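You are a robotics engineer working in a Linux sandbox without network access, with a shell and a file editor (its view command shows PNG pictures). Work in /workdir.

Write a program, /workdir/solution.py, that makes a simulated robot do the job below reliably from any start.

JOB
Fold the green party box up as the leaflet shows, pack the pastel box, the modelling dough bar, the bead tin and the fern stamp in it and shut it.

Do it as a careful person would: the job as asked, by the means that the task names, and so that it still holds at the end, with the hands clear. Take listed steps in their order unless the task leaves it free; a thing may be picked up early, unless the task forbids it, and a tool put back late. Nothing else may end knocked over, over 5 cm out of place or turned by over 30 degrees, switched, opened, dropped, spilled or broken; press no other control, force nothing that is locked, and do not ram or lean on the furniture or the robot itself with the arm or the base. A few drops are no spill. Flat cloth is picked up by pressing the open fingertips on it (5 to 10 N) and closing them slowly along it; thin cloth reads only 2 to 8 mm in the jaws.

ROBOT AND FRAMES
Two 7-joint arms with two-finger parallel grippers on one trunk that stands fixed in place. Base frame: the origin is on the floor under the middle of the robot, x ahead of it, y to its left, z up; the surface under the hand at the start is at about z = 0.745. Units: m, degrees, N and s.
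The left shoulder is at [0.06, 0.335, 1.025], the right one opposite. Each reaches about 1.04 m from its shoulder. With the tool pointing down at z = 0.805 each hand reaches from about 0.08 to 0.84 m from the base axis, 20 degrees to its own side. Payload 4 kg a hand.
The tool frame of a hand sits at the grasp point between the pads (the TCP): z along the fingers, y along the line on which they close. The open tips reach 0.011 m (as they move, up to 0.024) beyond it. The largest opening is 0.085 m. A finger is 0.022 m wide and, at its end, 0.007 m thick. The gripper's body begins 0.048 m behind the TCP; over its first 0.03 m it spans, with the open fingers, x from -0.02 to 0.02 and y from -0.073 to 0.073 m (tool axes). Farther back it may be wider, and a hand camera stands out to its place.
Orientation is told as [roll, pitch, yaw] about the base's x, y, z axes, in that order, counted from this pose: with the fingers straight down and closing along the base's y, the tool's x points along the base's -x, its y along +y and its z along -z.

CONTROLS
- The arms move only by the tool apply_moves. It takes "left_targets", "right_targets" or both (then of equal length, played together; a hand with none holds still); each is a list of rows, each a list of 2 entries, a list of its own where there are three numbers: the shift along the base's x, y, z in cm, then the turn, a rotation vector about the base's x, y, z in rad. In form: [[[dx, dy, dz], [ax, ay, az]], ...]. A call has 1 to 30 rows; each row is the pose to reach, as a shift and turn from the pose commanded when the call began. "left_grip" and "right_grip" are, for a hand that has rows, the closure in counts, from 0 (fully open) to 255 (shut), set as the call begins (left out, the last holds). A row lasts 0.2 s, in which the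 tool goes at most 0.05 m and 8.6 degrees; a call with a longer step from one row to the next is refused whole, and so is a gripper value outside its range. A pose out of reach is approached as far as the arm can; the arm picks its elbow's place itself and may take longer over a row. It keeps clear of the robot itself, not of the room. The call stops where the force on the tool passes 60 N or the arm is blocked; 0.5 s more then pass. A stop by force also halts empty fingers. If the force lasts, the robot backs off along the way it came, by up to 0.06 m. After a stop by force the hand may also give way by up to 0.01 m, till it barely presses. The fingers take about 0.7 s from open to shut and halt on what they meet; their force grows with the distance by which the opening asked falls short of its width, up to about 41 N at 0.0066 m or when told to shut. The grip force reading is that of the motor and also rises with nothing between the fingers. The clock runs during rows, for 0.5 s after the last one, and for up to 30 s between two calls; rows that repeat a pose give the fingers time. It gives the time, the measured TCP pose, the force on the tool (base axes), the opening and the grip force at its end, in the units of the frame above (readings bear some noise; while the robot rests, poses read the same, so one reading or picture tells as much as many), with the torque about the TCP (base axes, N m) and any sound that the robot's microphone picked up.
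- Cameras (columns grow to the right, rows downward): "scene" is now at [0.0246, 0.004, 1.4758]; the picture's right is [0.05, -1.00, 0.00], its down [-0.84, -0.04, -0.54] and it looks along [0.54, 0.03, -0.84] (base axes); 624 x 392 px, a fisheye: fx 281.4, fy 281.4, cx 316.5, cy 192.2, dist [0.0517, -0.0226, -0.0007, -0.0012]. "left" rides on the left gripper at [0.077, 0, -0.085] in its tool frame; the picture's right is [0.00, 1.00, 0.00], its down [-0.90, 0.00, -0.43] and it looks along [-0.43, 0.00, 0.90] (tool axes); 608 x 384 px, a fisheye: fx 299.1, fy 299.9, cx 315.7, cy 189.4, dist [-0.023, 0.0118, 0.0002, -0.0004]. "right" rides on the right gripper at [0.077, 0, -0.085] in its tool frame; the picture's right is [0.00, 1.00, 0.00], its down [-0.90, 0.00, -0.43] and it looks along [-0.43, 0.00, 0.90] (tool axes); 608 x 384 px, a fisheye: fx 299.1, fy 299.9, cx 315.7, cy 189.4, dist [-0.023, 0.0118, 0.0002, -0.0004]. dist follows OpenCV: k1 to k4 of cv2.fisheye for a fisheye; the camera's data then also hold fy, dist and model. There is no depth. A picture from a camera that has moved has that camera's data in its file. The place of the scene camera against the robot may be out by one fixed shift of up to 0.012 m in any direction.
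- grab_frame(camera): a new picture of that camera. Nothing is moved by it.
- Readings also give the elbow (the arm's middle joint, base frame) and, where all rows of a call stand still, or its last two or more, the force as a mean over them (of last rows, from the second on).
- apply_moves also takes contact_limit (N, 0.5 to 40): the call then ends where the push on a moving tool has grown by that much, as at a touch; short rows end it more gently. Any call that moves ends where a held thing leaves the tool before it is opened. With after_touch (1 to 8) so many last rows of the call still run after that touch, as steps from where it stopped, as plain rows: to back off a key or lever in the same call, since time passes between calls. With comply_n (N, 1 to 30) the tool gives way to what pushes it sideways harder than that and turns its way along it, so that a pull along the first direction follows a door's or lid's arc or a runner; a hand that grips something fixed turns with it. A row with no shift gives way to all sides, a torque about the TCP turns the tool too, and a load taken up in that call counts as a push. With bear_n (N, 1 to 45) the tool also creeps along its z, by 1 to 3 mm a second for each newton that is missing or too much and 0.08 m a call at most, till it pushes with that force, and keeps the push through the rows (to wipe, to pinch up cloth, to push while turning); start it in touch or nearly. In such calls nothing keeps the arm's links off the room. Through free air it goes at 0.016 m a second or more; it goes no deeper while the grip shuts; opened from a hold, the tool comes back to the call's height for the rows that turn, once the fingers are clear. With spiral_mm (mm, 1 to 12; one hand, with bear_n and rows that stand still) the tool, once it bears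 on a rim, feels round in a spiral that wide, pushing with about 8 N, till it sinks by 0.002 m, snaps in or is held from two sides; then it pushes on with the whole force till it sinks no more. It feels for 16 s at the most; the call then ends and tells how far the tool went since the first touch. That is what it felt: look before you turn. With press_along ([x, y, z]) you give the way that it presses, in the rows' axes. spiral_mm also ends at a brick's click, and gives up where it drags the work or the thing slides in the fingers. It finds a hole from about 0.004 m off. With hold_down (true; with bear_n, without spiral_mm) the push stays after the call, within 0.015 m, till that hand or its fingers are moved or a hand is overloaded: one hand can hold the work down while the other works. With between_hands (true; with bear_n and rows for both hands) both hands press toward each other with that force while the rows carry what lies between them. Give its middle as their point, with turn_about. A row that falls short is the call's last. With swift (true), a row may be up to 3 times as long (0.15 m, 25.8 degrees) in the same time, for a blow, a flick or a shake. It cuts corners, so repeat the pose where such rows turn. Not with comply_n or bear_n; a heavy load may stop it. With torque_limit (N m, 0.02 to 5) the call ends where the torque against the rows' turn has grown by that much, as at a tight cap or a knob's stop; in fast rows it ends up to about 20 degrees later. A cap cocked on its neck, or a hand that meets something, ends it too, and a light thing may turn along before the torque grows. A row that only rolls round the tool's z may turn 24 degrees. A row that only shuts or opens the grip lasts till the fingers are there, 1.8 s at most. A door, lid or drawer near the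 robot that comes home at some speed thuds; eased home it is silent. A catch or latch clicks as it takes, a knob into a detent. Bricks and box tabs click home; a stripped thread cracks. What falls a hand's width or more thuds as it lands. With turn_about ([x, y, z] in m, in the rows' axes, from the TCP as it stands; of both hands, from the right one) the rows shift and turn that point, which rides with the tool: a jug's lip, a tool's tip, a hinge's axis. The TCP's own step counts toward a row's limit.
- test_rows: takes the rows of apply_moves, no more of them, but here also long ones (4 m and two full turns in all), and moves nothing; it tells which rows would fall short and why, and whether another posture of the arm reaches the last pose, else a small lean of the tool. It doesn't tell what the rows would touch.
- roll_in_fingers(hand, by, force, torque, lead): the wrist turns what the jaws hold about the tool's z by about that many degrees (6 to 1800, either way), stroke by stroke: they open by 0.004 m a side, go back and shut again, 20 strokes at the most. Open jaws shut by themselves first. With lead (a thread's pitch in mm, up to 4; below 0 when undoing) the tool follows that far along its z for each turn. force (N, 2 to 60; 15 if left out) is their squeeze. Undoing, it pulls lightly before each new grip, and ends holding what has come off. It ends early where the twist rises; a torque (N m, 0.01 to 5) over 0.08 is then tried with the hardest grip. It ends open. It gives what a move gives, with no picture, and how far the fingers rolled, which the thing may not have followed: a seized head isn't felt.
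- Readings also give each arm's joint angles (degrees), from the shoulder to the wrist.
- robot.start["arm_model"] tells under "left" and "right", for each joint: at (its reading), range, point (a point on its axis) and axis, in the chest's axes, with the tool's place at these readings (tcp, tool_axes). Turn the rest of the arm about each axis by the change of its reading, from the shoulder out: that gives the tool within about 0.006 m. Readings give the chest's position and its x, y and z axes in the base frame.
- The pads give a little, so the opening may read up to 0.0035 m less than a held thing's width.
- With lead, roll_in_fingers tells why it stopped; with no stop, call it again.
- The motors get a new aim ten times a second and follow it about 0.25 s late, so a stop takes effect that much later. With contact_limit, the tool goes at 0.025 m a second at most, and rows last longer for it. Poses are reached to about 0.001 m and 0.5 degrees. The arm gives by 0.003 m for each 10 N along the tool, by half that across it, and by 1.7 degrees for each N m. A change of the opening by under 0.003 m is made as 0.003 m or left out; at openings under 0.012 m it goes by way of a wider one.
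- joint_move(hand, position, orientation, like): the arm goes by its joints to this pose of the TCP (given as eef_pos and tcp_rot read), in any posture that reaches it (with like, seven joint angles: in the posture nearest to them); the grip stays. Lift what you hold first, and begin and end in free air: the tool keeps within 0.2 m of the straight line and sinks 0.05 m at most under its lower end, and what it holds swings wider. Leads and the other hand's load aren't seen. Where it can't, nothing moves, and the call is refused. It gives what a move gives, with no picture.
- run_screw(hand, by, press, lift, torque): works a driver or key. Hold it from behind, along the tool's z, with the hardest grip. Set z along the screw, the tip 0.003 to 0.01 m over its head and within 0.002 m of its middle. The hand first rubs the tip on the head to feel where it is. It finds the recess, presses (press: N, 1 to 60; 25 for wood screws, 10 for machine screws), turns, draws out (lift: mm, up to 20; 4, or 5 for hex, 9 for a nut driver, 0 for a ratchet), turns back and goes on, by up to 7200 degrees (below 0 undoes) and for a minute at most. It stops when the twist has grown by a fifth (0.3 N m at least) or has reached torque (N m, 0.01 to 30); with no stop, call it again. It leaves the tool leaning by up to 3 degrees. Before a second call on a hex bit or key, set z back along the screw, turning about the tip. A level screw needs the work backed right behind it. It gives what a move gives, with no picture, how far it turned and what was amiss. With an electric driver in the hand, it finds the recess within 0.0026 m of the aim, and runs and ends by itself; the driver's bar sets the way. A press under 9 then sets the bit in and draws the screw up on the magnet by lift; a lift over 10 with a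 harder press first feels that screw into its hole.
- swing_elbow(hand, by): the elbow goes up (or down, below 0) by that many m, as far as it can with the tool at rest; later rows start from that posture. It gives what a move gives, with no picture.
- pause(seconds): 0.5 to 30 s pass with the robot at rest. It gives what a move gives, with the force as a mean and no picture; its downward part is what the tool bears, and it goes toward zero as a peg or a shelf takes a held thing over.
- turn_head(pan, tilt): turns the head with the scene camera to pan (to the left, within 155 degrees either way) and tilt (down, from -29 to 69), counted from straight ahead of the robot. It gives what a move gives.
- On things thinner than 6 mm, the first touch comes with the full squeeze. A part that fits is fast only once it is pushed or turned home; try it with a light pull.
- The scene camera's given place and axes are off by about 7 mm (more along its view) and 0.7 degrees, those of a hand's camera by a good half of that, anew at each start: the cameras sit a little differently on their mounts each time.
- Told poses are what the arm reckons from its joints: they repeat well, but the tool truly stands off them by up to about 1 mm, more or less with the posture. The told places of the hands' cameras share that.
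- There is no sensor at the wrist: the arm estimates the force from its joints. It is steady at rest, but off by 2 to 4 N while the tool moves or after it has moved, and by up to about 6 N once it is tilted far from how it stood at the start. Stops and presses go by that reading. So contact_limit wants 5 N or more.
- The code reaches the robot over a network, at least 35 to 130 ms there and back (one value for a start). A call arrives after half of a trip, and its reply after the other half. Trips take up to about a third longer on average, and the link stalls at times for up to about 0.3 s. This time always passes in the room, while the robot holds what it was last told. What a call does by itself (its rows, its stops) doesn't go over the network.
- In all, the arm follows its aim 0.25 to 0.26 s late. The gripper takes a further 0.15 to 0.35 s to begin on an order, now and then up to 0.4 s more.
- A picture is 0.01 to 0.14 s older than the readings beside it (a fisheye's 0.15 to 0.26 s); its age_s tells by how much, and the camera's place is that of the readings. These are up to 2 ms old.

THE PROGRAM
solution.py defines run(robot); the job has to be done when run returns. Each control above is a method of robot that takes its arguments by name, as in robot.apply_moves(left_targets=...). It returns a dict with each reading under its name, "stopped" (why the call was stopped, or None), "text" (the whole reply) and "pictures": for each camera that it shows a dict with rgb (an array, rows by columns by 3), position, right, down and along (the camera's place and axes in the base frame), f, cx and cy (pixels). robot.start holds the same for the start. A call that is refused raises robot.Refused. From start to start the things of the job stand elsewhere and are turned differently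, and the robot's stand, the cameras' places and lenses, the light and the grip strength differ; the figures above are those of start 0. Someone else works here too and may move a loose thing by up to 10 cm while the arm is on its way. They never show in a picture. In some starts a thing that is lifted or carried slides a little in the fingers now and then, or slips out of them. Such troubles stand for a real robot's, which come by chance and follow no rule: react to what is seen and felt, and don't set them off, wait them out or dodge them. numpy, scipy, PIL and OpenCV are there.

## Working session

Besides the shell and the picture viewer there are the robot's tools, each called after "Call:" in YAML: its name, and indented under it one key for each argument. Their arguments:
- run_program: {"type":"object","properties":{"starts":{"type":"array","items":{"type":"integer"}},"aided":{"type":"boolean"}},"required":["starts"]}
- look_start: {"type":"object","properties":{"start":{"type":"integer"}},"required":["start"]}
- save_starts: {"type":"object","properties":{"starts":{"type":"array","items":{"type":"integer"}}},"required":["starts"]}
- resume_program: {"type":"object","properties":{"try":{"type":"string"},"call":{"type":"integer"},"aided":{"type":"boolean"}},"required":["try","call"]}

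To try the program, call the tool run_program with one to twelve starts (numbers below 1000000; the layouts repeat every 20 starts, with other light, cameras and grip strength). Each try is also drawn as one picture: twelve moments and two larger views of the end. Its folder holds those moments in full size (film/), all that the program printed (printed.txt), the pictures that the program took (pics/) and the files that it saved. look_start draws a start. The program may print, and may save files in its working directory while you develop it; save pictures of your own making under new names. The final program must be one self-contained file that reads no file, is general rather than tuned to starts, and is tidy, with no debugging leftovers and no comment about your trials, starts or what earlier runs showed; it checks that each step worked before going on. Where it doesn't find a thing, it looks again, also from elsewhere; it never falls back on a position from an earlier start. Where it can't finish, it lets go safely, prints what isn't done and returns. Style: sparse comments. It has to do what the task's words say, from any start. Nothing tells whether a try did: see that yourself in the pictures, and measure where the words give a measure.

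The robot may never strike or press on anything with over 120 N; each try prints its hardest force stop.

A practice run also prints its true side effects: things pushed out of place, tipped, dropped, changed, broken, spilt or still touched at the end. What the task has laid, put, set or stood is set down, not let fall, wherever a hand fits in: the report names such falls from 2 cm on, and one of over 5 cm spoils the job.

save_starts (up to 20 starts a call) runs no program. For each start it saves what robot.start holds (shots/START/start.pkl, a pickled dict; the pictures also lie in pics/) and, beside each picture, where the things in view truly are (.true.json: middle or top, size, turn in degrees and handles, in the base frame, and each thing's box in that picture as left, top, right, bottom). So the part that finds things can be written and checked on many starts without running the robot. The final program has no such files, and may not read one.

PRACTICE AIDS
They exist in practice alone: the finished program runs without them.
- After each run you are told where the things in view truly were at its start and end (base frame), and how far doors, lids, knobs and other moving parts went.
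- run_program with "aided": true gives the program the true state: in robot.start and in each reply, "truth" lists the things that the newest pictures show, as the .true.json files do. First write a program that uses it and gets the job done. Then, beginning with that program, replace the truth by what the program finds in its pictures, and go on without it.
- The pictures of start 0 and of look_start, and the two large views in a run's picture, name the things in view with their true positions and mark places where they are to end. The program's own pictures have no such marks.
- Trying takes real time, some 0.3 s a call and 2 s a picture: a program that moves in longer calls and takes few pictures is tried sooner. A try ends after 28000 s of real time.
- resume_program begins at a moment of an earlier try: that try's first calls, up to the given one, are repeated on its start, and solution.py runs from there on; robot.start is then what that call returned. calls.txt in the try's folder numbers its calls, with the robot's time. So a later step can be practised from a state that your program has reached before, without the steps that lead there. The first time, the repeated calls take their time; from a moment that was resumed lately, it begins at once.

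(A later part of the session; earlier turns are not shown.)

```bash
cd /workdir && cat dev/p1_geom.py dev/p2_vision.py
```

```text
"""Folds the green party box from its flat blank, packs the four favours in it and shuts it.

Lengths are in mm, angles in degrees and heights count from the table top. The box frame has its
origin in the middle of the base panel, u toward the right wall and v toward the lid.
"""
from collections import namedtuple

import cv2
import numpy as np
from scipy.spatial.transform import Rotation as Rot

TABLE = 745.0
DOWN = np.diag([-1.0, 1.0, -1.0])
FRONT, BACK = -90, 90
SIDE = {'left': -1, 'right': 1}
OTHER = {'left': 'right', 'right': 'left'}
HALF = 1.5  # half the card's thickness

# colours: ranges of hue, each with its least saturation; label: the size of the coloured part if it is only a print;
# grip: which side of the size the jaws span; spot: its place in the box; lean: the hand's lean away from the lid.
Item = namedtuple('Item', 'name size colours label grip spot lean')
ITEMS = (Item('pastel box', (72, 48, 17), ((38, 72, 0.25), (44, 72, 0.25)), None, 1, (-42, 22), 15),
         Item('modelling dough bar', (66, 32, 18), ((-30, 9, 0.18), (-25, 15, 0.3)), None, 0, (35, -30), 0),
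         Item('bead tin', (56, 40, 17), ((198, 245, 0.24), (198, 245, 0.38)), None, 0, (35, 22), 15),
         Item('fern stamp', (44, 30, 18), ((70, 150, 0.12), (70, 150, 0.22)), (31, 12), 0, (-44, -36), 0))


class Trouble(Exception):
    """A step did not work out."""


def sin(deg):
    return np.sin(np.radians(deg))


def cos(deg):
    return np.cos(np.radians(deg))


def wrap(deg, period=360):
    return (deg + period / 2) % period - period / 2


def rot(vector):
    return Rot.from_rotvec(np.radians(vector)).as_matrix()


def rotvec(matrix):
    return np.degrees(Rot.from_matrix(matrix).as_rotvec())


def tool(camera, lean_u=0, lean_v=0):
    """Fingers down, the hand camera at that bearing from +u, the wrist leaning toward +u and +v."""
    return rot([-lean_v, lean_u, 0]) @ rot([0, 0, camera + 180]) @ DOWN


def tip_length(width):
    """How far the fingertips reach past the TCP at this opening."""
    return float(np.interp(width, [0, 20, 42, 64, 85], [24, 23.8, 22, 17.8, 11]))


class Frame:
    """A frame that lies on the table."""

    def __init__(self, x, y, yaw):
        self.x, self.y, self.yaw = x, y, yaw
        self.origin, self.axes = np.array([x, y, 0.0]), rot([0, 0, yaw])

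    def world(self, points):
        return np.asarray(points, float) @ self.axes.T + self.origin

    def local(self, points):
        return (np.asarray(points, float) - self.origin) @ self.axes

    def pose(self, point, turn, part=(0, 0, 24)):
        """The TCP pose that puts `part` of the hand (tool axes) at `point`."""
        turn = self.axes @ turn
        return self.world(point) - turn @ np.array(part, float), turn


WORLD = Frame(0, 0, 0)


def make_panels():
    """name -> (parent, point on the hinge, hinge axis, outline), as laid out in the flat blank."""
    def both(half):
        return half + [(-u, v) for u, v in half[::-1]]

    notch = [(11 * cos(a), -119.5 + 11 * sin(a)) for a in (72, 36, 0)]
    panels = {
        'base': (None, None, None, both([(98.3, -61.5), (98.3, 61.5)])),
        'front': ('base', (0, -61.5), (-1, 0), both(notch + [(95, -119.5), (95, -61.5)])),
        'back': ('base', (0, 61.5), (1, 0), both([(95, 61.5), (95, 120.5)])),
        'lid': ('back', (0, 120.5), (1, 0), both([(87.3, 120.5), (87.3, 240.5)])),
        'flap': ('lid', (0, 240.5), (1, 0), both([(82, 240.5), (82, 271), (79, 281), (72, 288), (61, 291.7)])),
    }
    ear = [(95, 64), (147, 64), (151.6, 69), (151.6, 101), (127, 115), (95, 117)]
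    wing = [(87.3, 122), (101, 127), (113, 137), (125, 153), (136, 173), (136, 215), (87.3, 232)]
    for side, k in SIDE.items():
        for name, parent, outline in (
                ('back ear', 'back', ear),
                ('front ear', 'front', [(u, -v) for u, v in ear]),
                ('wall', 'base', [(98.3, -61.5), (157.5, -61.5), (157.5, 61.5), (98.3, 61.5)]),
                ('top', side + ' wall', [(157.5, -58), (164.7, -58), (164.7, 58), (157.5, 58)]),
                ('inner', side + ' top', [(164.7, -58), (220, -55), (220, 55), (164.7, 58)]),
                ('wing', 'lid', wing)):
            panels[f'{side} {name}'] = (parent, (k * outline[0][0], 0), (0, -k), [(k * u, v) for u, v in outline])
    return panels


PANELS = make_panels()


def panel_frames(state):
    """name -> (rotation, shift) from the flat blank to the world, for a pose and crease angles."""
    frames = {'base': (rot([0, 0, state['yaw']]), np.array([state['x'], state['y'], HALF]))}
    for name, (parent, point, axis, _) in PANELS.items():
        if parent:
            turn, shift = frames[parent]
            fold, point = rot(np.array([*axis, 0]) * state[name]), np.array([*point, 0.0])
            frames[name] = (turn @ fold, turn @ (point - fold @ point) + shift)
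    return frames


class View:
    """One picture with its camera. The camera's mounting error is part of the state."""

    def __init__(self, camera, picture):
        self.camera, self.lens = camera, picture
        self.rgb = np.asarray(picture['rgb'], np.float32)
        self.origin = np.array(picture['position']) * 1000 - [0, 0, TABLE]
        self.axes = np.array([picture[key] for key in ('right', 'down', 'along')])
        r, g, b = np.moveaxis(cv2.GaussianBlur(self.rgb, (0, 0), 0.7), -1, 0)
        card = ((g - r) > 0.07 * (g + r) + 3) & ((g - b) > 0.04 * (g + b) + 2)
        other = (np.maximum(r, b) > 60) & (r > 0.97 * g) & (r > 1.12 * b)
        self.evidence = card.astype(np.float32) - other

    def placed(self, state):
        error = np.array([state[self.camera, i] for i in range(6)])
        return self.origin + error[3:] @ self.axes, rot(error[:3]) @ self.axes

    def project(self, points, state):
        origin, axes = self.placed(state)
        x, y, z = np.moveaxis((points - origin) @ axes.T, -1, 0)
        r = np.hypot(x, y) + 1e-9
        angle = np.arctan2(r, z)
        angle = angle * np.polyval([*self.lens['dist'][::-1], 1], np.minimum(angle, 1.4) ** 2)
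        return np.stack([self.lens['cx'] + self.lens['f'] * angle * x / r,
                         self.lens['cy'] + self.lens['fy'] * angle * y / r], -1)

    def sample(self, image, pixels):
        pixels = pixels.astype(np.float32)
        return cv2.remap(image, pixels[..., 0], pixels[..., 1], cv2.INTER_LINEAR)


CELL = 4
MAP_X, MAP_Y = np.meshgrid(np.arange(120, 1000, CELL), np.arange(-700, 800, CELL), indexing='ij')
MAP = np.stack([MAP_X, MAP_Y, 0 * MAP_X], -1).astype(float)


def new_state():
    state = {name: 0.0 for name in ('x', 'y', 'yaw', *PANELS)}
    state.update({(camera, i): 0.0 for camera in ('scene', *SIDE) for i in range(6)})
    return state


def search(view, state, yaws):
    """The box's pose from anywhere on the table, by matching its shape in a view from above."""
    seen = view.sample(view.evidence, view.project(MAP + [0, 0, 2 * HALF], state))
    eye, reach, best = view.placed(state)[0], 110, (-np.inf, None)
    for yaw in yaws:
        shape = np.zeros((2 * reach + 1,) * 2, np.uint8)
        for name, (turn, shift) in panel_frames({**state, 'yaw': yaw}).items():
            corners = np.array([(u, v, 0) for u, v in PANELS[name][3]]) @ turn.T + shift
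            cast = eye + (corners - eye) * (eye[2] / (eye[2] - corners[:, 2:]))
            cells = (cast[:, :2] - [state['x'], state['y']]) / CELL + reach
            cv2.fillPoly(shape, [np.round(cells[:, ::-1]).astype(np.int32)], 1)
        rim = cv2.dilate(shape, np.ones((11, 11), np.uint8)) - shape
        score = cv2.filter2D(seen, -1, shape - rim.astype(np.float32), borderType=cv2.BORDER_CONSTANT)
        i, j = np.unravel_index(score.argmax(), score.shape)
        match = score[i, j] / (shape.sum() + rim.sum())
        if match > best[0]:
            best = match, {'x': float(MAP_X[i, j]), 'y': float(MAP_Y[i, j]), 'yaw': float(yaw)}
    return best


def rim_points(outline, spacing=4):
    """Points all round an outline, and the same a little way outside it."""
    corners = np.array([(u, v, 0) for u, v in outline])
    sense = np.sign(cv2.contourArea(np.float32(outline), True))
    points, outward = [], []
    for a, b in zip(corners, np.roll(corners, -1, 0)):
        length = np.linalg.norm(b - a)
        n = int(np.ceil(length / spacing))
        points += [a + (b - a) * (i + 0.5) / n for i in range(n)]
        outward += [np.cross(b - a, [0, 0, sense]) / length] * n
    return np.array(points), np.array(outward)


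RIMS = {name: rim_points(panel[3]) for name, panel in PANELS.items()}
OWNER = np.concatenate([[i] * len(rim[0]) for i, rim in enumerate(RIMS.values())])
RIM, OUTWARD = (np.vstack(part) for part in zip(*RIMS.values()))


def placed_points(state, owner, points):
    turns, shifts = (np.array(part) for part in zip(*panel_frames(state).values()))
    return np.einsum('nij,nj->ni', turns[owner], points) + shifts[owner]


def silhouette(view, state):
    """The rims of the faces that are turned to the camera, and their mask at twice the picture's size."""
    eye = view.placed(state)[0]
    facing = np.array([np.sign((eye - shift) @ turn[:, 2]) for turn, shift in panel_frames(state).values()])
    points = RIM + np.outer(facing[OWNER], [0, 0, HALF])
    pixels = view.project(placed_points(state, OWNER, points), state)
    mask = np.zeros(2 * np.array(view.rgb.shape[:2]), np.uint8)
    for i in range(len(PANELS)):
        cv2.fillPoly(mask, [np.round(pixels[OWNER == i] * 16 + 4).astype(np.int32)], 1, shift=3)
    return points, pixels, mask


def match_edges(view, state, reach):
    """Seeks the green card's edge within `reach` pixels of the model's outline.

    Returns (panel, point on it, pixel found, edge normal) and how many points lay in plain view.
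    """
    points, pixels, mask = silhouette(view, state)
    along = view.project(placed_points(state, OWNER, points + np.cross(OUTWARD, [0, 0, 1])), state) - pixels
    out = view.project(placed_points(state, OWNER, points + OUTWARD), state) - pixels
    length = np.linalg.norm(along, axis=1, keepdims=True)
    normal = along[:, ::-1] * [1, -1] / length
    normal *= np.sign(np.sum(normal * out, 1, keepdims=True))
    ray = lambda steps: pixels[:, None] + normal[:, None] * np.array(steps)[:, None]
    covered = view.sample(mask, ray([-3, -1.5, 1.5, 3, 4.5]) * 2 + 0.5) > 0
    use = covered[:, :2].all(1) & ~covered[:, 2:].any(1)
    steps = np.arange(-reach - 3, reach + 3.1, 0.5)
    colour, evidence = view.sample(view.rgb, ray(steps))[use], view.sample(view.evidence, ray(steps))[use]
    green = colour[..., 1] - colour[..., 0]
    inner, outer = green[:, :-12], green[:, 12:]
    good = (evidence[:, :-12] > 0.5) & (evidence[:, 12:] < 0.1) & (colour[:, 12:, 0] > 55) & (inner - outer > 14)
    share = np.lib.stride_tricks.sliding_window_view(green, 13, axis=1) - outer[..., None]
    shift = 0.5 * np.clip(share / np.maximum(inner - outer, 1)[..., None], -0.3, 1.3).sum(-1) - 3.25
    good &= np.abs(shift) < 0.6
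    pick = np.where(good, np.abs(steps[6:-6]) + np.abs(shift) * 2, np.inf).argmin(1)
    row = np.arange(len(pick))
    found, offset = good[row, pick], steps[6:-6][pick] + shift[row, pick]
    plain = (np.abs(view.sample(view.evidence, ray([-3, 3]))[use]) > 0.5).all(1)
    target = pixels[use] + normal[use] * offset[:, None]
    return (OWNER[use][found], points[use][found], target[found], normal[use][found]), int((plain | found).sum())


def fit(views, state, free, reaches=(10, 6, 4, 2.5, 2.5)):
    """Fits the model's outline to the pictures. `free` gives each unknown's expected spread.

    Returns the new state, the share of the visible outline that fits and the spreads that remain.
    """
    keys, spread = list(free), np.array(list(free.values()), float)
    at = lambda delta: {**state, **{key: state[key] + d for key, d in zip(keys, delta)}}
    delta = np.zeros(len(keys))
    for reach in reaches:
        matches, visible = zip(*(match_edges(view, at(delta), reach) for view in views))

        def misfit(delta):
            now = at(delta)
            return np.concatenate([np.sum((view.project(placed_points(now, owner, points), now) - target) * normal, 1)
                                   for view, (owner, points, target, normal) in zip(views, matches)])

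        error = misfit(delta)
        slope = np.column_stack([(misfit(delta + 0.05 * e) - error) / 0.05 for e in np.eye(len(keys))])
        step = np.zeros(len(keys))
        for _ in range(5):
            weight = 0.5 / (1 + ((error + slope @ step) / (0.25 * reach)) ** 2) ** 2
            information = slope.T * weight @ slope + np.diag(spread ** -2)
            step = -np.linalg.solve(information, slope.T @ (weight * error) + delta / spread ** 2)
        delta = delta + step
    share = np.sum(np.abs(misfit(delta)) < 1.3) / max(sum(visible), 30)
    return at(delta), share, dict(zip(keys, np.sqrt(np.diag(np.linalg.inv(information)))))


POSE = {'x': 30, 'y': 30, 'yaw': 10}


def mounting(camera):
    return {(camera, i): (0.7 if i < 3 else 12 if camera == 'scene' else 5) for i in range(6)}


def survey_table(view, state):
    """The x of the table's near edge, and for each map cell the distance to the other things on it."""
    above = view.sample(view.rgb, view.project(MAP, state))
    red, blue = above[..., 0], above[..., 2]
    middle = (MAP_Y[0] > -250) & (MAP_Y[0] < 500)
    rise = np.percentile(np.log((red[4:] + 20) / (red[:-4] + 20))[:, middle], 30, axis=1)
    x = MAP_X[2:-2, 0]
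    edge = float(x[np.argmax(rise * (x > 190) * (x < 450))]) + 6

    card = cv2.resize(silhouette(view, state)[2], view.rgb.shape[1::-1])
    card = view.sample(cv2.dilate(card, np.ones((5, 5), np.uint8)), view.project(MAP, state)) > 0
    top = (MAP_X > edge + 10) & (MAP_Y > -450) & (MAP_Y < 680) & ~card
    warmth = (red - blue) / (red + blue + 1)
    wood = np.median(warmth[top & (MAP_X < 700)])
    coloured = (warmth > wood + 0.25) | (above[..., 1] > 1.05 * red)
    strange = top & (coloured | (warmth < 0.5 * wood))
    solid = cv2.morphologyEx(np.uint8(strange & (coloured | (red < 190))), cv2.MORPH_OPEN, np.ones((4, 4), np.uint8))
    things = np.uint8(strange & (cv2.distanceTransform(1 - solid, cv2.DIST_L2, 5) < 65 / CELL))
    things = cv2.morphologyEx(things, cv2.MORPH_OPEN, np.ones((3, 3), np.uint8))
    for contour in cv2.findContours(things, cv2.RETR_EXTERNAL, cv2.CHAIN_APPROX_SIMPLE)[0]:
        cv2.fillPoly(things, [cv2.convexHull(contour)], 1)
    room = cv2.distanceTransform(1 - things, cv2.DIST_L2, 5) - cv2.distanceTransform(things, cv2.DIST_L2, 5)
    return edge, room * CELL


def room_at(room, points):
    i = np.clip(np.round((points[..., 0] - MAP_X[0, 0]) / CELL).astype(int), 0, room.shape[0] - 1)
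    j = np.clip(np.round((points[..., 1] - MAP_Y[0, 0]) / CELL).astype(int), 0, room.shape[1] - 1)
    return room[i, j]


def scan(views, state, name, angles):
    """The least and the greatest of these angles of a crease that agree with the pictures."""
    scores = np.zeros(len(angles))
    for view in views:
        evidence = cv2.resize(view.evidence, None, fx=2, fy=2)
        scores += [np.sum(evidence * silhouette(view, {**state, name: angle})[2]) / 4 for angle in angles]
    best = np.array(angles)[scores >= scores.max() - 0.06 * np.ptp(scores) - 12]
    return float(best.min()), float(best.max())


def colour_evidence(view, item, low, high, least):
    hue, saturation, value = np.moveaxis(cv2.cvtColor(view.rgb, cv2.COLOR_RGB2HSV), -1, 0)
    evidence = np.float32(((hue - low) % 360 < high - low) & (saturation > least) & (value > 15))
    if item.label:
        paper = (evidence == 0) & (saturation < 0.3) & (value > 1.05 * cv2.blur(value, (41, 41)))
        return (evidence - paper) / 1.6
    return evidence


def match_item(view, state, item, evidence, near, span, top):
    length, width, depth = (*item.label, 0) if item.label else item.size
    face = np.array([(i * length / 2, j * width / 2, 0) for i in (-1, 1) for j in (-1, 1)])
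    eye, best = view.placed(state)[0], (0, np.array([*near, 0.0]))
    for cell, span, yaws in ((2.5, span, range(0, 180, 10)), (1, (18, 18), range(-14, 15, 2))):
        centre, reach = best[1], int(60 / cell)
        x, y = np.meshgrid(*(middle + np.arange(-reach - half // cell, reach + half // cell + 1) * cell
                             for middle, half in zip(centre, span)), indexing='ij')
        seen = view.sample(evidence, view.project(np.stack([x, y, 0 * x + top], -1), state))
        gap = int((1 if item.label else 4) / cell) * 2 + 1
        seen = cv2.morphologyEx(seen, cv2.MORPH_CLOSE, np.ones((gap, gap), np.uint8))
        sunk = depth / (eye[2] - top + depth)
        best = (-np.inf, None)
        for yaw in centre[2] + np.array(yaws):
            corners = (face @ rot([0, 0, yaw]).T)[:, :2]
            corners = np.vstack([corners, corners + sunk * (eye[:2] - centre[:2] - corners)])[:, ::-1]
            shape = np.zeros((2 * reach + 1,) * 2, np.uint8)
            cv2.fillPoly(shape, [cv2.convexHull(np.int32((corners / cell + reach) * 8))], 1, shift=3)
            rim = cv2.dilate(shape, np.ones((int(5 / cell) * 2 + 1,) * 2, np.uint8)) - shape
            score = cv2.filter2D(seen, -1, np.float32(shape / shape.sum() - rim / rim.sum()))
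            score = score[reach:-reach, reach:-reach]
            i, j = np.unravel_index(score.argmax(), score.shape)
            if score[i, j] > best[0]:
                best = float(score[i, j]), np.array([x[i + reach, 0], y[0, j + reach], yaw])
    return best


def find_item(view, state, item, near, span, foot):
    """The score (1 at best) and (x, y, yaw) of an item that lies at height `foot` within `span` of `near`."""
    return max((match_item(view, state, item, colour_evidence(view, item, *colour), near, span, foot + item.size[2])
                for colour in item.colours), key=lambda match: match[0])
```

```bash
cd /workdir && cat dev/p3_arms.py dev/p4_plan.py dev/p5_base.py
```

```text
def posture(hand, pose, swivel):
    """Joint angles for a TCP pose with the elbow swung outward by `swivel`, and the wrist's distance."""
    (point, turn), k = pose, -SIDE[hand]
    upper, fore = 420.8, 314.4
    line = point - 309.5 * turn[:, 2] - [60, 335 * k, 1025 - TABLE]
    distance = np.linalg.norm(line)
    line, n = line / distance, np.clip(distance, upper - fore + 1, upper + fore - 0.1)
    out = np.cross([0, 0, k], line)
    out /= np.linalg.norm(out)
    elbow = np.cross(line, out) * k * cos(swivel) + out * sin(swivel)
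    c = (upper ** 2 + n ** 2 - fore ** 2) / (2 * upper * n)
    y, z = np.cross(elbow, line), line * c + elbow * np.sqrt(1 - c * c)
    arm = np.column_stack([np.cross(y, z), y, z])
    bend = np.degrees(np.arccos((n ** 2 - upper ** 2 - fore ** 2) / (2 * upper * fore)))
    wrist = (arm @ rot([0, bend, 0])).T @ turn @ np.diag([-1, -1, 1])
    q1, q2, q3 = Rot.from_matrix(arm).as_euler('ZYZ', degrees=True)
    q5, q6, q7 = Rot.from_matrix(wrist).as_euler('ZYZ', degrees=True)
    return np.array([-k * q1, q2, k * q3, bend, k * q5, q6, k * q7]), distance


def within_reach(hand, pose, limit=715):
    """The pose, with the wrist tipped toward the shoulder about the fingertips as far as the reach requires."""
    tip, turn = pose[0] + 24 * pose[1][:, 2], pose[1]
    for _ in range(30):
        if posture(hand, (tip - 24 * turn[:, 2], turn), 0)[1] < limit:
            break
        axis = np.cross(turn[:, 2], tip - [60, -335 * SIDE[hand], 1025 - TABLE])
        turn = rot(axis / np.linalg.norm(axis)) @ turn
    return tip - 24 * turn[:, 2], turn


class Arms:
    """Moves the hands to absolute poses (point, rotation)."""

    def __init__(self, robot):
        self.robot, self.reply, self.clicks = robot, robot.start, 0
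        self.aim = {hand: self.pose(hand) for hand in SIDE}

    def pose(self, hand):
        turn = Rot.from_euler('xyz', self.reply[hand + '_tcp_rot'], degrees=True).as_matrix()
        return np.array(self.reply[hand + '_eef_pos']) * 1000 - [0, 0, TABLE], turn @ DOWN

    def force(self, hand):
        return np.array(self.reply[hand + '_force'])

    def width(self, hand):
        return self.reply[hand + '_width'] * 1000

    def wait(self, seconds):
        self.reply = self.robot.pause(seconds=seconds)

    def rows(self, hand, way, step):
        rows, (p0, r0) = [], self.aim[hand]
        for p1, r1 in way:
            turn = rotvec(r1 @ r0.T)
            n = int(np.ceil(max(1, np.linalg.norm(p1 - p0) / step, np.linalg.norm(turn) / 8)))
            rows += [(p0 + (p1 - p0) * i / n, rot(turn * i / n) @ r0) for i in range(1, n + 1)]
            p0, r0 = p1, r1
        return rows

    def go(self, hand, *way, step=40, width=None, **options):
        """Follows the poses at `step` mm a row. Returns whether the hand got to the last one."""
        rows, resumes = self.rows(hand, way, step), 0
        if width is not None:
            options[hand + '_grip'] = int(round(255 * (1 - width / 85)))
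        while rows:
            now, rows = rows[:20], rows[20:]
            p0, r0 = self.aim[hand]
            targets = [[((p - p0) / 10).tolist(), np.radians(rotvec(r @ r0.T)).tolist()] for p, r in now]
            self.reply = self.robot.apply_moves(**{hand + '_targets': targets}, **options)
            self.clicks += self.reply['text'].count('click')
            stopped, (p, r) = self.reply['stopped'] or '', self.pose(hand)
            if 'left the tool' in stopped and resumes < 6:
                self.aim[hand], resumes = (p, r), resumes + 1
                passed = int(np.argmin([np.linalg.norm(q - p) for q, _ in now]))
                rows = self.rows(hand, now[passed:] + rows, step)
                continue
            load = np.linalg.norm(self.force(hand))
            short = np.linalg.norm(p - now[-1][0]) > 5 + 0.9 * load
            if stopped or short or np.linalg.norm(rotvec(r @ now[-1][1].T)) > 3 + 0.1 * load:
                self.aim[hand] = p, r
                return False
            self.aim[hand] = now[-1]
        return True

    def move(self, hand, *way, **options):
        if not self.go(hand, *way, **options):
            raise Trouble(f'the {hand} hand was held up on its way')

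    def feel(self, hand, pose, step=4):
        """Goes gently toward a pose till something is touched. Returns how far short of it the hand is."""
        self.go(hand, pose, step=step, contact_limit=8)
        return np.linalg.norm(self.pose(hand)[0] - pose[0])

    def grip(self, hand, width):
        self.go(hand, self.aim[hand], self.aim[hand], width=width)

    def raised(self, hand, by):
        return self.aim[hand][0] + [0, 0, by], self.aim[hand][1]

    def drawn_back(self, hand, by):
        return self.aim[hand][0] - by * self.aim[hand][1][:, 2], self.aim[hand][1]

    def let_up(self, hand, by):
        """Takes the load off a pressing hand where it stands, and lifts it."""
        point, turn = self.pose(hand)[0], self.aim[hand][1]
        self.go(hand, (point, turn), (point + [0, 0, 13], turn), step=6)
        self.aim[hand] = self.pose(hand)
        self.move(hand, self.raised(hand, by))

    def jump(self, hand, pose, swivel=40):
        """Goes to a pose in free air by the joints, which also sets the elbow."""
        angles = Rot.from_matrix(pose[1] @ DOWN).as_euler('xyz', degrees=True)
        try:
            self.reply = self.robot.joint_move(hand=hand, position=((pose[0] + [0, 0, TABLE]) / 1000).tolist(),
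                                               orientation=angles.tolist(), like=posture(hand, pose, swivel)[0].tolist())
        except self.robot.Refused:
            self.swing(hand, pose, swivel)
        self.aim[hand] = self.pose(hand)
        self.move(hand, pose)

    def swing(self, hand, pose, swivel=40, **options):
        """Goes straight to a pose, rolling the way round that keeps the last joint off its stop."""
        (p0, r0), (p1, r1) = self.aim[hand], pose
        axis = np.cross(r0[:, 2], r1[:, 2])
        tilt = axis / (np.linalg.norm(axis) + 1e-9) * np.degrees(np.arccos(np.clip(r0[:, 2] @ r1[:, 2], -1, 1)))
        roll = rotvec((rot(tilt) @ r0).T @ r1)[2]
        for roll in (roll, roll - np.copysign(360, roll)):
            n = int(np.ceil(max(1, np.linalg.norm(p1 - p0) / 40, (abs(roll) + np.linalg.norm(tilt)) / 8)))
            way = [(p0 + (p1 - p0) * t, rot(tilt * t) @ r0 @ rot([0, 0, roll * t])) for t in np.arange(1, n + 1) / n]
            last = [self.reply[hand + '_joint angles'][6]] + [posture(hand, p, swivel)[0][6] for p in way]
            if np.abs(np.diff(last)).max() < 180:
                break
        self.move(hand, *way, step=41, **options)

    def settle(self, hand, pose, swivel=40):
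        """Goes to a pose close by, by the joints if the arm's posture is far from the one wanted."""
        joints = self.reply[hand + '_joint angles']
        if joints[5] < 0:
            self.park(hand)
        if np.abs(posture(hand, pose, swivel)[0] - joints).max() > 25:
            self.jump(hand, pose, swivel)
        else:
            self.move(hand, pose)

    def park(self, hand):
        self.go(hand, within_reach(hand, self.raised(hand, max(0, 280 - self.aim[hand][0][2]))))
        self.jump(hand, WORLD.pose((290, -SIDE[hand] * 620, 300), tool(-SIDE[hand] * 20)))


def spread_out(points, places):
    """Points of the box frame in the world, for each of many places (x, y, yaw)."""
    points, places = np.asarray(points, float), np.asarray(places, float)[..., None, :]
    c, s = cos(places[..., 2]), sin(places[..., 2])
    return np.stack([places[..., 0] + c * points[:, 0] - s * points[:, 1],
                     places[..., 1] + s * points[:, 0] + c * points[:, 1], 0 * c + points[:, 2]], -1)


def reach_margin(wrists, places):
    """How far the arms stay from full stretch and from their tightest bend for these (hand, wrist point)."""
    shoulders = [(60, -335 * SIDE[hand], 1025 - TABLE) for hand, _ in wrists]
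    distance = np.linalg.norm(spread_out([point for _, point in wrists], places) - shoulders, axis=-1)
    return np.minimum(728 - distance, distance - 240).min(-1)


class Stage:
    """What a part of the job needs around the box: free table, table underneath, and the arms' reach."""

    def __init__(self, ideal, free, supported, wrists):
        self.ideal, self.free, self.supported, self.wrists = np.array(ideal), free, supported, wrists

    def cost(self, places, edge, room):
        margins = (room_at(room, spread_out(self.free, places)).min(-1),
                   spread_out(self.supported, places)[..., 0].min(-1) - edge,
                   reach_margin(self.wrists, places))
        astray = np.linalg.norm((places - self.ideal) * [1, 1, 3], axis=-1)
        return sum(np.maximum(20 - m, 0) ** 2 + 40 * np.maximum(5 - m, 0) ** 2 for m in margins) + 2 * astray

    def best_place(self, edge, room):
        places = np.mgrid[330:580:5, 100:400:8, -115:-50:5].reshape(3, -1).T.astype(float)
        return places[self.cost(places, edge, room).argmin()]


BLANK = np.array([(u, v, 0) for u, v in
                  [corner for panel in PANELS.values() for corner in panel[3]]
                  + [(u, 292) for u in (-30, 0, 30)] + [(k * 224, v) for k in (-1, 1) for v in (-30, 0, 30)]])
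TRAY = np.array([(k * 100, v, 0) for k in (-1, 1) for v in (-63, -30, 0, 30, 63)])

FOLDING = Stage(
    (450, 200, -87), np.vstack([BLANK, [(55, 312, 0), (245, 0, 0), (-245, 0, 0)]]),
    [(14, -134, 0), (41, -134, 0), (72, -128, 0), (-232, -12, 0), (232, -12, 0)],
    [('left', (55, 240, 380)), ('left', (55, 145, 470)), ('left', (-371, 118, 283)), ('left', (-118, -108, 306)),
     ('left', (-176, -90, 312)), ('left', (-271, -47, 296)), ('right', (30, -25, 480)), ('right', (352, 125, 415)),
     ('right', (377, 0, 342))])
PACKING = Stage(
    (430, 170, -90), np.vstack([TRAY, [(170, 63, 0), (150, 0, 0)]]), TRAY,
    [('left', (-160, -62, 337)), ('left', (-444, 117, 325)), ('left', (-478, -40, 341)), ('left', (-248, -10, 337)),
     ('right', (-38, -30, 421)), ('right', (211, 132, 533)), ('right', (449, 57, 335))])


def plan_slide(start, goal, outline, grasp, edge, room):
    """Places along a way from start to goal that passes the other things, with `grasp` on the table and in reach."""
    shifts = np.mgrid[-100:101:20, -100:101:20, -0.5:0.6:0.25].reshape(3, -1).T * [1, 1, goal[2] - start[2]]
    via = (start + goal) / 2 + shifts
    t = np.linspace(0, 1, 9)[1:, None, None]
    ways = np.concatenate([start + (via - start) * t, via + (goal - via) * t])
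    tip, turn = grasp
    margins = (room_at(room, spread_out(outline, ways)).min(-1),
               spread_out([tip, (0, 0, 0)], ways)[..., 0].min(-1) - edge - 35,
               reach_margin([('left', tip - 333 * turn[:, 2])], ways))
    costs = sum((np.maximum(20 - margin, 0) ** 2).mean(0) for margin in margins) + 0.2 * np.linalg.norm(shifts, axis=1)
    return costs.min(), ways[:, costs.argmin()]


FACE = (-11, 0, 24)  # the tip of the shut fingers' side that is turned away from the camera
FINGERTIPS = np.array([(i * x, j * y, z) for x, y, z in ((11, 6.5, 0), (8, 13, -7), (11, 6.5, -34), (8, 13, -34))
                       for i in (-1, 1) for j in (-1, 1)])


def touching(point, normal, turn, corners=FINGERTIPS):
    """Where the fingertips go so that they just touch the plane through `point` from the side of `normal`."""
    return np.array(point, float) - np.array(normal) * (corners @ turn.T @ normal).min()


def facing(hand, lean, lean_v=0):
    """The hand leaning out to its own side, with the camera toward the box."""
    return tool(180 if hand == 'right' else 0, SIDE[hand] * lean, lean_v)


class Bench:
    """Keeps track of the box, and holds and shifts it."""

    def __init__(self, robot):
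        self.robot, self.arms, self.state = robot, Arms(robot), new_state()
        self.edge = self.room = self.carried = None

    @property
    def box(self):
        return Frame(self.state['x'], self.state['y'], self.state['yaw'])

    def place(self):
        return np.array([self.state[key] for key in POSE])

    def look(self, *cameras):
        self.arms.wait(0.5)
        return [View(camera, self.robot.grab_frame(camera=camera)['pictures'][camera]) for camera in cameras]

    def locate(self, *hands):
        """Refits the box's pose and creases to fresh pictures, searching the table if it has been moved."""
        views = self.look('scene', *hands)
        free = {**POSE, **{name: 4 if self.state[name] else 0.01 for name in PANELS if name != 'base'}}
        state, share, _ = fit(views, self.state, free)
        if share < 0.7:
            found = search(views[0], self.state, self.state['yaw'] + np.arange(-60, 61, 4))[1]
            again = fit(views, fit(views[:1], {**self.state, **found}, POSE)[0], free)
            if again[1] > share:
                state, share, _ = again
        if share < 0.4:
            raise Trouble('the box does not look as it should')
        self.state = {key: 0.0 if key in free and not self.state[key] else value for key, value in state.items()}
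        return views

    def crease(self, name, angles, *cameras):
        """The least and the greatest of these angles that fresh pictures allow for a crease."""
        return scan(self.look('scene', *cameras), self.state, name, angles)

    def fold_until(self, name, least, hand, step):
        """Repeats a step till the pictures show that the panel stays folded at least that far."""
        for _ in range(3):
            step()
            low, high = self.crease(name, range(-30, 111, 4), hand)
            if high >= least:
                return
            self.state[name] = (low + high) / 2
            self.locate(hand)
        raise Trouble(f'the {name} panel does not stay folded')

    def viewpoint(self, hand, point, turn):
        self.arms.jump(hand, within_reach(hand, self.box.pose(point, turn)))
        return self.look(hand)

    def find_blank(self):
        for hand in SIDE:
            self.arms.park(hand)
        for pan, tilt in ((6, 58), (20, 52), (-10, 52)):
            self.robot.turn_head(pan=pan, tilt=tilt)
            scene = self.look('scene')
            match, found = search(scene[0], self.state, range(-180, 180, 4))
            if match > 0.6:
                self.state = fit(scene, {**self.state, **found}, POSE)[0]
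                return scene
        raise Trouble('the box was not found')

    def calibrate(self, hand, stations):
        """Works out how the hand's camera and the scene camera sit, from views of the flat blank."""
        for _ in range(3):
            scene = self.look('scene')
            views = [view for point, turn in stations for view in self.viewpoint(hand, point, turn)]
            state = fit(views, self.state, POSE, (25, 15, 10, 6))[0]
            state, share, _ = fit(views, state, {**POSE, **mounting(hand)})
            shift = scene[0].axes @ [state['x'] - self.state['x'], state['y'] - self.state['y'], 0]
            state.update({('scene', 3 + i): state['scene', 3 + i] + shift[i] for i in range(3)})
            state, scene_share, _ = fit(scene, state, mounting('scene'))
            self.arms.park(hand)
            if min(share, scene_share) > 0.85:
                self.state = state
                return
            self.find_blank()
        raise Trouble('the cameras do not agree on where the box lies')

    def calibrate_left(self):
        x, y, _ = self.box.world((0, 55, 0))
        local, yaw = self.box.local, self.state['yaw']
        self.calibrate('left', [(local((x + 60 * cos(a), y + 60 * sin(a), z)), tool(a - yaw))
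                                for a, z in ((90, 270), (0, 200), (-100, 240))])

    def calibrate_right(self):
        self.calibrate('right', [((110, 50, 190), tool(0, 5)), ((40, -10, 160), tool(FRONT, 15)),
                                 ((60, 40, 220), tool(180, 22))])

    def aside(self, hand, turn, swivel=40, height=150):
        """Takes the hand to its own side of the box, and turns it there."""
        arms, point = self.arms, (SIDE[hand] * 205, -40, height)
        arms.move(hand, self.box.pose(point, self.box.axes.T @ arms.aim[hand][1]))
        arms.settle(hand, self.box.pose(point, turn), swivel)

    def press(self, hand, point, turn, load, width=85, high=100):
        """Bears on the box with the fingertips till it pushes back with `load` (box frame)."""
        arms, box, part = self.arms, self.box, (0, 0, tip_length(width))
        point, load = np.array(point, float), np.array(load, float)
        arms.move(hand, box.pose((*point[:2], high), turn, part), box.pose(point + [0, 0, 14], turn, part), width=width)
        free = arms.force(hand)
        for i in range(5):
            arms.go(hand, box.pose(point, turn, part), step=4)
            missing = load - (arms.force(hand) - free) @ box.axes
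            if missing[2] < 4 and np.linalg.norm(missing[:2]) < 3:
                return
            point -= missing / [2.2, 2.2, 3.2] * (1 if i else np.array([0, 0, 0.6]))
        if missing[2] > load[2] / 2:
            raise Trouble(f'the {hand} hand found nothing to bear on')

    def carry_along(self, way):
        """Drags the box through these places with the left hand."""
        point, turn = self.arms.aim['left']
        point, turn = self.box.local(point), self.box.axes.T @ turn
        self.state.update(zip(POSE, way[-1]))
        return self.arms.go('left', *(Frame(*place).pose(point, turn, (0, 0, 0)) for place in way), step=12)

    def better_place(self, stage, scene):
        """A place for the box that suits the stage, or None if it is as good where it is."""
        self.edge, self.room = survey_table(scene, self.state)
        goal = stage.best_place(self.edge, self.room)
        now, best = stage.cost(np.array([self.place(), goal]), self.edge, self.room)
        goal[2] = self.state['yaw'] + wrap(goal[2] - self.state['yaw'])
        return goal if now > 1.3 * best + 90 else None

    def drag_blank(self, way, point, turn):
        """The blank lags and twists under the fingertips, so it is watched on the way and taken anew as needed."""
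        arms, pressing = self.arms, False
        for part in (*np.split(way, 4), way[-1:], way[-1:]):
            if not pressing:
                self.press('left', point, turn, (0, 0, 28), high=40)
            pressing = self.carry_along(part)
            self.locate()
            if np.abs((self.place() - way[-1]) * [1, 1, 2]).max() < 3:
                break
            if not pressing or abs(rotvec(self.box.axes @ turn @ arms.aim['left'][1].T)[2]) > 12:
                arms.let_up('left', 10)
                pressing = False
        arms.let_up('left', 40)

    def lay_blank_ready(self):
        for _ in range(4):
            goal = self.better_place(FOLDING, self.locate()[0])
            if goal is None:
                return
            grasps = [((k * 128, 0, 0), tool(0)) for k in (-1, 1)]
            (_, way), (point, turn) = min(
                ((plan_slide(self.place(), goal, BLANK, grasp, self.edge, self.room), grasp) for grasp in grasps),
                key=lambda plan: plan[0][0])
            self.arms.jump('left', within_reach('left', self.box.pose(np.add(point, (0, 0, 150)), turn)))
            self.locate('left')
            self.drag_blank(way, point, turn)
            self.arms.park('left')
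```

```bash
cd /workdir && cat dev/p6_fold.py
```

```text
PRISING = (0, 2, 4, 7, 10, 14, 18, 22)
ELBOW = {'left': 75, 'right': 60}  # swivels that keep the wrists bent while they work on the tray


class Folding(Bench):
    """Turns the blank into the open tray."""

    def pad(self, camera, hinge, out, lean=6):
        """Poses (distance from the hinge, height) for the pad of the half-open hand that faces the hinge."""
        hinge, out, box = np.array(hinge, float), np.array(out, float), self.box
        turn = tool(camera, *(out * lean))
        part = (0, np.sign(turn[:2, 1] @ out) * 21, tip_length(42))
        return lambda r, z: box.pose((*(hinge + out * r), z), turn, part)

    def bite(self, hand, pad, length, push):
        """Pushes a pad on the cut edge of a flat panel. Returns poses by angle that lift it by friction."""
        arms, origin = self.arms, pad(0, 0)[0]
        out = pad(1, 0)[0] - origin
        arms.move(hand, pad(length + 7, 50), pad(length + 7, 10), width=42)
        arms.go(hand, pad(length + 7, -1), step=4)
        floor, free = (arms.pose(hand)[0] - origin)[2], arms.force(hand)
        arms.go(hand, pad(length + 7, floor - 1.2))
        r = length - push / 1.8 - 1
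        for _ in range(3):
            arms.go(hand, pad(r, floor - 1.2), step=2.5)
            depth, missing = length - r, push - (arms.force(hand) - free) @ out
            if missing < 1.5:
                break
            r -= min(missing / 1.6, 5)
        edge = (arms.pose(hand)[0] - origin) @ out
        depth += edge - length
        return lambda t: pad((edge - depth) * cos(t), floor - 0.5 + (edge - depth / 2) * sin(t))

    def hold_back_wall(self):
        arms, turn = self.arms, tool(BACK, 0, 12)
        for _ in range(3):
            expected = self.place()
            arms.jump('left', self.box.pose((-30, 90, 170), turn))
            arms.jump('right', self.box.pose((30, -125, 130), tool(180)))
            self.press('left', (-30, 90, 0), turn, (0, 3, 35))
            self.locate('right')
            if np.abs(self.place() - expected).max() < 9:
                return
            arms.let_up('left', 110)
            for hand in SIDE:
                arms.park(hand)
            self.lay_blank_ready()
        raise Trouble('the blank does not stay in its place')

    def crease_back(self):
        """Breaks the back wall's crease first, as the lid's would give way before it."""
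        arms = self.arms
        for push in (11, 13, 16):
            self.hold_back_wall()
            pad = self.pad(180, (30, 61.5), (0, -1))
            arc = self.bite('right', pad, 181, push)
            arms.go('right', *map(arc, (0, 1, 2, 3.5, 5, 7, 9, 12, 15, 18, 22, *range(26, 67, 5))), step=16)
            arms.wait(2)
            arms.go('right', *map(arc, range(60, 14, -5)), pad(195, 45), pad(200, 130), step=20)
            arms.let_up('left', 60)
            self.press('left', (-15, 14, 0), tool(BACK, 0, 8), (0, 6, 42), high=70)
            self.state['back'] = np.mean(self.crease('back', range(0, 41, 2), 'left'))
            if self.state['back'] > 10:
                return
            self.locate()
            self.state['back'] = 0
            arms.let_up('left', 110)
        raise Trouble('the back wall could not be creased')

    def crease_front(self):
        arms, hand = self.arms, 'right'
        for push in (19, 22, 25):
            self.locate(hand)
            pad = self.pad(180, (25, -61.5), (0, -1), lean=8)
            arc = self.bite(hand, pad, 58, push)
            arms.go(hand, *map(arc, (*PRISING, 27, 32, 38, 44, 50, 56)), step=12)
            arms.go(hand, *map(arc, (48, 40, 32)), pad(68, 25), pad(75, 70), step=12)
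            self.state['front'] = np.mean(self.crease('front', range(0, 51, 2), hand))
            if self.state['front'] > 12:
                self.locate(hand)
                return
            self.state['front'] = 0
        raise Trouble('the front wall could not be lifted')

    def raise_front(self):
        arms, hand, box, turn = self.arms, 'right', self.box, tool(FRONT, 15, -20)
        at = lambda v, z: box.pose((72, v, z), turn, FACE)
        arc = lambda t, r: at(-61.5 - r * cos(t) - HALF * sin(t), r * sin(t) + HALF)
        arms.move(hand, at(-135, 70), width=0)
        arms.move(hand, at(-127, 9), step=20)
        arms.move(hand, at(-114, 9), at(-108, 13), at(-101, 22), *(arc(t, 46) for t in (50, 60, 75, 90)),
                  *(arc(t, 47) for t in (100, 112, 123, 135)), step=6)
        # Folded card springs back, so each crease is bent well past square and held there.
        arms.go(hand, *(arc(t, 49) for t in (140, 145, 151, 156)), step=4)
        arms.wait(12)
        arms.move(hand, *(arc(t, 46) for t in (140, 120, 105, 90, 75)), at(-100, 50), at(-110, 130), step=10)
        self.state.update({'front': 91, 'left front ear': -20, 'right front ear': -20})

    def hold_side_panel(self, hand):
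        k = SIDE[hand]
        turn = tool(90 - k * 60, k * 10)
        self.aside(hand, turn, ELBOW[hand] - 30)
        self.press(hand, (k * 190, 0, 0), turn, (0, 0, 38), high=130)

    def raise_back(self):
        arms, hand, box, length, start = self.arms, 'left', self.box, 230.3, self.state['back']
        at = lambda v, z, lean=0, part=FACE: within_reach(hand, box.pose((55, v, z), tool(BACK, 0, lean), part), 722)
        arc = lambda t, r, lean: at(61.5 + r * cos(t) + HALF * sin(t), r * sin(t) + HALF, lean)
        leaning = lambda t: np.interp(t, [50, 88, 103, 123], [0, 12, 18, 35])
        edge = lambda t: at(61.5 + (length - np.interp(t - start, [5, 20], [3, 1])) * cos(t), length * sin(t),
                            leaning(t), (-11, 0, 24 - min(length * sin(t), 25)))
        behind, z = 67.5 + length * cos(start - 6), length * sin(start)
        arms.move(hand, at(120, max(170, z + 60)), at(behind, z + 45), at(behind, max(1, z - 35)), width=0)
        arms.move(hand, *map(edge, np.linspace(start - 3, 88, 18)),
                  *(arc(t, 202, leaning(t)) for t in range(88, 124, 5)), step=18)
        # Only a fingertip that stands steeply on the card slides over the creases without catching.
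        arms.move(hand, arc(123, 100, 35), step=18)
        arms.move(hand, arc(123, 44, 35), arc(128, 47, 15), arc(135, 48, 5), step=8)
        arms.go(hand, *(arc(t, 50, 5) for t in (140, 145, 151, 156)), step=4)
        arms.wait(12)
        arms.move(hand, *(arc(t, 48, max(5, 120 - t)) for t in range(145, 84, -10)), at(125, 110, 20), step=12)
        arms.move(hand, box.pose((-60, 150, 130), tool(BACK, 0, 10)), box.pose((-205, 130, 150), tool(BACK)))
        self.state.update({'back': 90, 'lid': 1, 'left back ear': -25, 'right back ear': -25})

    def fold_ear(self, hand, end, furthest):
        """Sweeps an ear inward with the shut fingers; `end` is 1 at the back and -1 at the front."""
        k, box = SIDE[hand], self.box

        def at(t, r=48, up=0):
            if end > 0:
                camera, lean_u, lean_v = (np.interp(t, [-40, 0, 55, 90, 120, 165], values) for values in (
                    [15, 15, 10, 10, 10, 10], [36, 36, 36, 30, 20, 12], [0, 0, -5, -11, -17, -26]))
            else:
                camera, lean_u = 10, np.interp(t, [-40, 60], [0, 8])
                lean_v = np.interp(t, [-40, 0, 60, 130, 165], [2, -3, -6, -6, -1])
            turn, normal = tool(FRONT - k * camera, k * lean_u, lean_v), np.array([k * sin(t), end * cos(t), 0])
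            point = np.array([k * (95 + r * cos(t)), end * (61.5 - r * sin(t)), 14.5 - 1.5 * end + up])
            return box.pose(touching(point + normal * HALF, normal, turn), turn)

        round_the_tip = [(0, 105, 90), (0, 105, 24), (-22, 95, 22), (-38, 62, 7), (-38,)]
        way = round_the_tip if end > 0 else [(-45, 50, 90), (-45, 50)]
        self.arms.move(hand, *(at(*stop) for stop in way), width=0, step=30)
        self.arms.move(hand, *map(at, range(-30, 131, 10)), step=10)
        self.arms.go(hand, *map(at, np.linspace(140, furthest, 4)), step=6)
        self.arms.move(hand, *map(at, np.linspace(furthest, 75, 7)), at(68, 62, 5), at(68, 75, 80), step=15)
        self.state[f"{hand} {'back' if end > 0 else 'front'} ear"] = 85

    def fold_ears(self, hand):
        self.aside(hand, tool(FRONT - SIDE[hand] * 15, SIDE[hand] * 15), ELBOW[hand])
        self.locate(hand)
        self.fold_until(hand + ' back ear', 60, hand, lambda: self.fold_ear(hand, 1, 166))
        self.fold_until(hand + ' front ear', 60, hand, lambda: self.fold_ear(hand, -1, 162))

    def square_walls(self):
        """Folding the ears spreads the front and back walls a little; this pushes them upright again."""
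        arms, hand, box = self.arms, 'right', self.box
        front = lambda v, z: box.pose((70, v, z), tool(FRONT, 5))
        back = lambda u, v: box.pose((u, v, 135), tool(FRONT - 20, 33))
        arms.move(hand, front(-102, 100), front(-102, 42), step=30)
        arms.move(hand, front(-72.5, 42), step=5)
        arms.move(hand, front(-95, 45), front(-95, 100), back(170, 0), back(170, 125), back(125, 125), step=30)
        arms.move(hand, back(125, 70), step=10)
        arms.move(hand, back(125, 100), back(175, 100), back(190, 0), step=30)

    def hold_base(self, hand):
        k = SIDE[hand]
        turn = tool(FRONT, k * 10, -10)
        self.aside(hand, turn, 60)
        self.press(hand, (k * 38, 0, 0), turn, (0, 0, 30), width=0)

    def lift_side(self, hand):
        """Prises the flat side panel up and bends it along the base."""
        arms, k = self.arms, SIDE[hand]
        self.aside(hand, tool(FRONT, k * 6), ELBOW[hand])
        arms.move(hand, self.box.pose((k * 200, 0, 120), tool(FRONT, k * 6)), width=42)
        radius = lambda t: np.interp(t, [3, 24], [117, 112])
        for push in (10, 12, 14):
            self.locate(hand)
            pad = self.pad(FRONT, (k * 161, 0), (k, 0))
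            arc = self.bite(hand, pad, 60, push)
            arms.go(hand, *map(arc, (*PRISING, 27, 32, 38, 45, 52)), step=12)
            arms.go(hand, *map(arc, (46, 40, 34, 28)), pad(68, 27), pad(68, 6), step=15)
            arc = lambda t: pad(radius(t) * cos(t) + HALF * sin(t) - 62.7, radius(t) * sin(t))
            arms.go(hand, *map(arc, range(3, 86, 4)), step=12)
            arms.go(hand, *map(arc, range(78, 40, -6)), step=15)
            arms.move(hand, pad(29, 125), step=20)
            if self.crease(hand + ' wall', range(0, 71, 4), hand)[1] > 30:
                return
        raise Trouble(f'the {hand} side could not be lifted')

    def roll_side(self, hand):
        """Raises a side wall and rolls its top and inner wall over the ears, ending with a finger on either side."""
        arms, k, box = self.arms, SIDE[hand], self.box

        def finger(u, z, lean, width, which):
            turn = tool(FRONT, k * lean)
            return box.pose((k * u, 0, z), turn, (0, np.sign(turn[0, 1]) * k * which * width / 2, tip_length(width)))

        inner = lambda u, z, lean=35: finger(u, z, lean, 25, -1)
        arms.move(hand, inner(215, 120, 10), step=20)
        arms.move(hand, inner(222, 110, 20), inner(222, 60, 25), width=25, step=20)
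        arms.go(hand, inner(200, 60, 30), inner(170, 78), inner(140, 88), inner(117, 85), inner(102, 82), step=8)
        for u, z in ((92, 79), (84, 73), (80, 65), (79, 58)):
            arms.go(hand, inner(u, z), step=8)
        for z, width, lean in ((40, 25, 30), (35, 30, 20), (27, 34, 10), (20, 38, 4), (11, 40, 2), (11, 30, 1),
                               (11, 24, 0), (11, 18, 0), (11, 13, 0)):
            arms.go(hand, finger(100.3, z, lean, width, 1), width=width, step=4)

    def squeeze_side(self, hand):
        """Squeezes the inner wall upright, stroke by stroke as it drags on the base, and works its tabs down."""
        arms, (level, turn), upright = self.arms, self.arms.aim[hand], 0
        for _ in range(6):
            arms.grip(hand, 0)
            if arms.width(hand) < 12.5 and not arms.clicks:
                upright += 1
                arms.go(hand, (level - [0, 0, 11], turn), step=3)
                arms.go(hand, (np.append(level[:2], arms.pose(hand)[0][2] - 1), turn))
            arms.grip(hand, arms.width(hand) + 7)
            if arms.clicks or upright == 2:
                break
            arms.go(hand, (level, turn))
        arms.grip(hand, 30)

    def lock_side(self, hand):
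        """Presses the rolled wall home till its tabs click into the slots."""
        arms, box = self.arms, self.box
        at = lambda z: box.pose((SIDE[hand] * 94, 0, z), tool(FRONT))
        for _ in range(3):
            self.squeeze_side(hand)
            arms.move(hand, arms.raised(hand, 75), step=15)
            arms.move(hand, at(85), width=0)
            arms.move(hand, at(67))
            free = arms.force(hand)[2]
            for z in range(56, 46, -2):
                arms.go(hand, at(z), step=3)
                if arms.force(hand)[2] - free > 19:
                    break
            arms.let_up(hand, 20)
            if arms.clicks:
                self.state.update({f'{hand} {part}': 90 for part in ('wall', 'top', 'inner', 'front ear', 'back ear')})
                return
            arms.move(hand, at(85), width=40)
            if arms.feel(hand, at(11)) > 10:
                break
        raise Trouble(f'the tabs of the {hand} wall did not click home')

    def fold_tray(self):
        self.crease_back()
        self.crease_front()
        self.fold_until('front', 70, 'right', self.raise_front)
        self.hold_side_panel('right')
        self.arms.let_up('left', 130)
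        self.locate('right')
        self.fold_until('back', 70, 'left', self.raise_back)
        if self.crease('lid', range(-20, 91, 5))[0] > 35:
            raise Trouble('the lid has folded over too early')
        self.fold_ears('left')
        self.hold_side_panel('left')
        self.arms.let_up('right', 110)
        self.fold_ears('right')
        self.square_walls()
        for hand in SIDE:
            self.hold_base(OTHER[hand])
            if hand == 'left':
                self.arms.let_up(hand, 110)
            self.lift_side(hand)
            self.arms.clicks = 0
            self.roll_side(hand)
            self.lock_side(hand)
            self.arms.let_up(OTHER[hand], 90)
            self.aside(OTHER[hand], tool(FRONT), ELBOW[OTHER[hand]])
```

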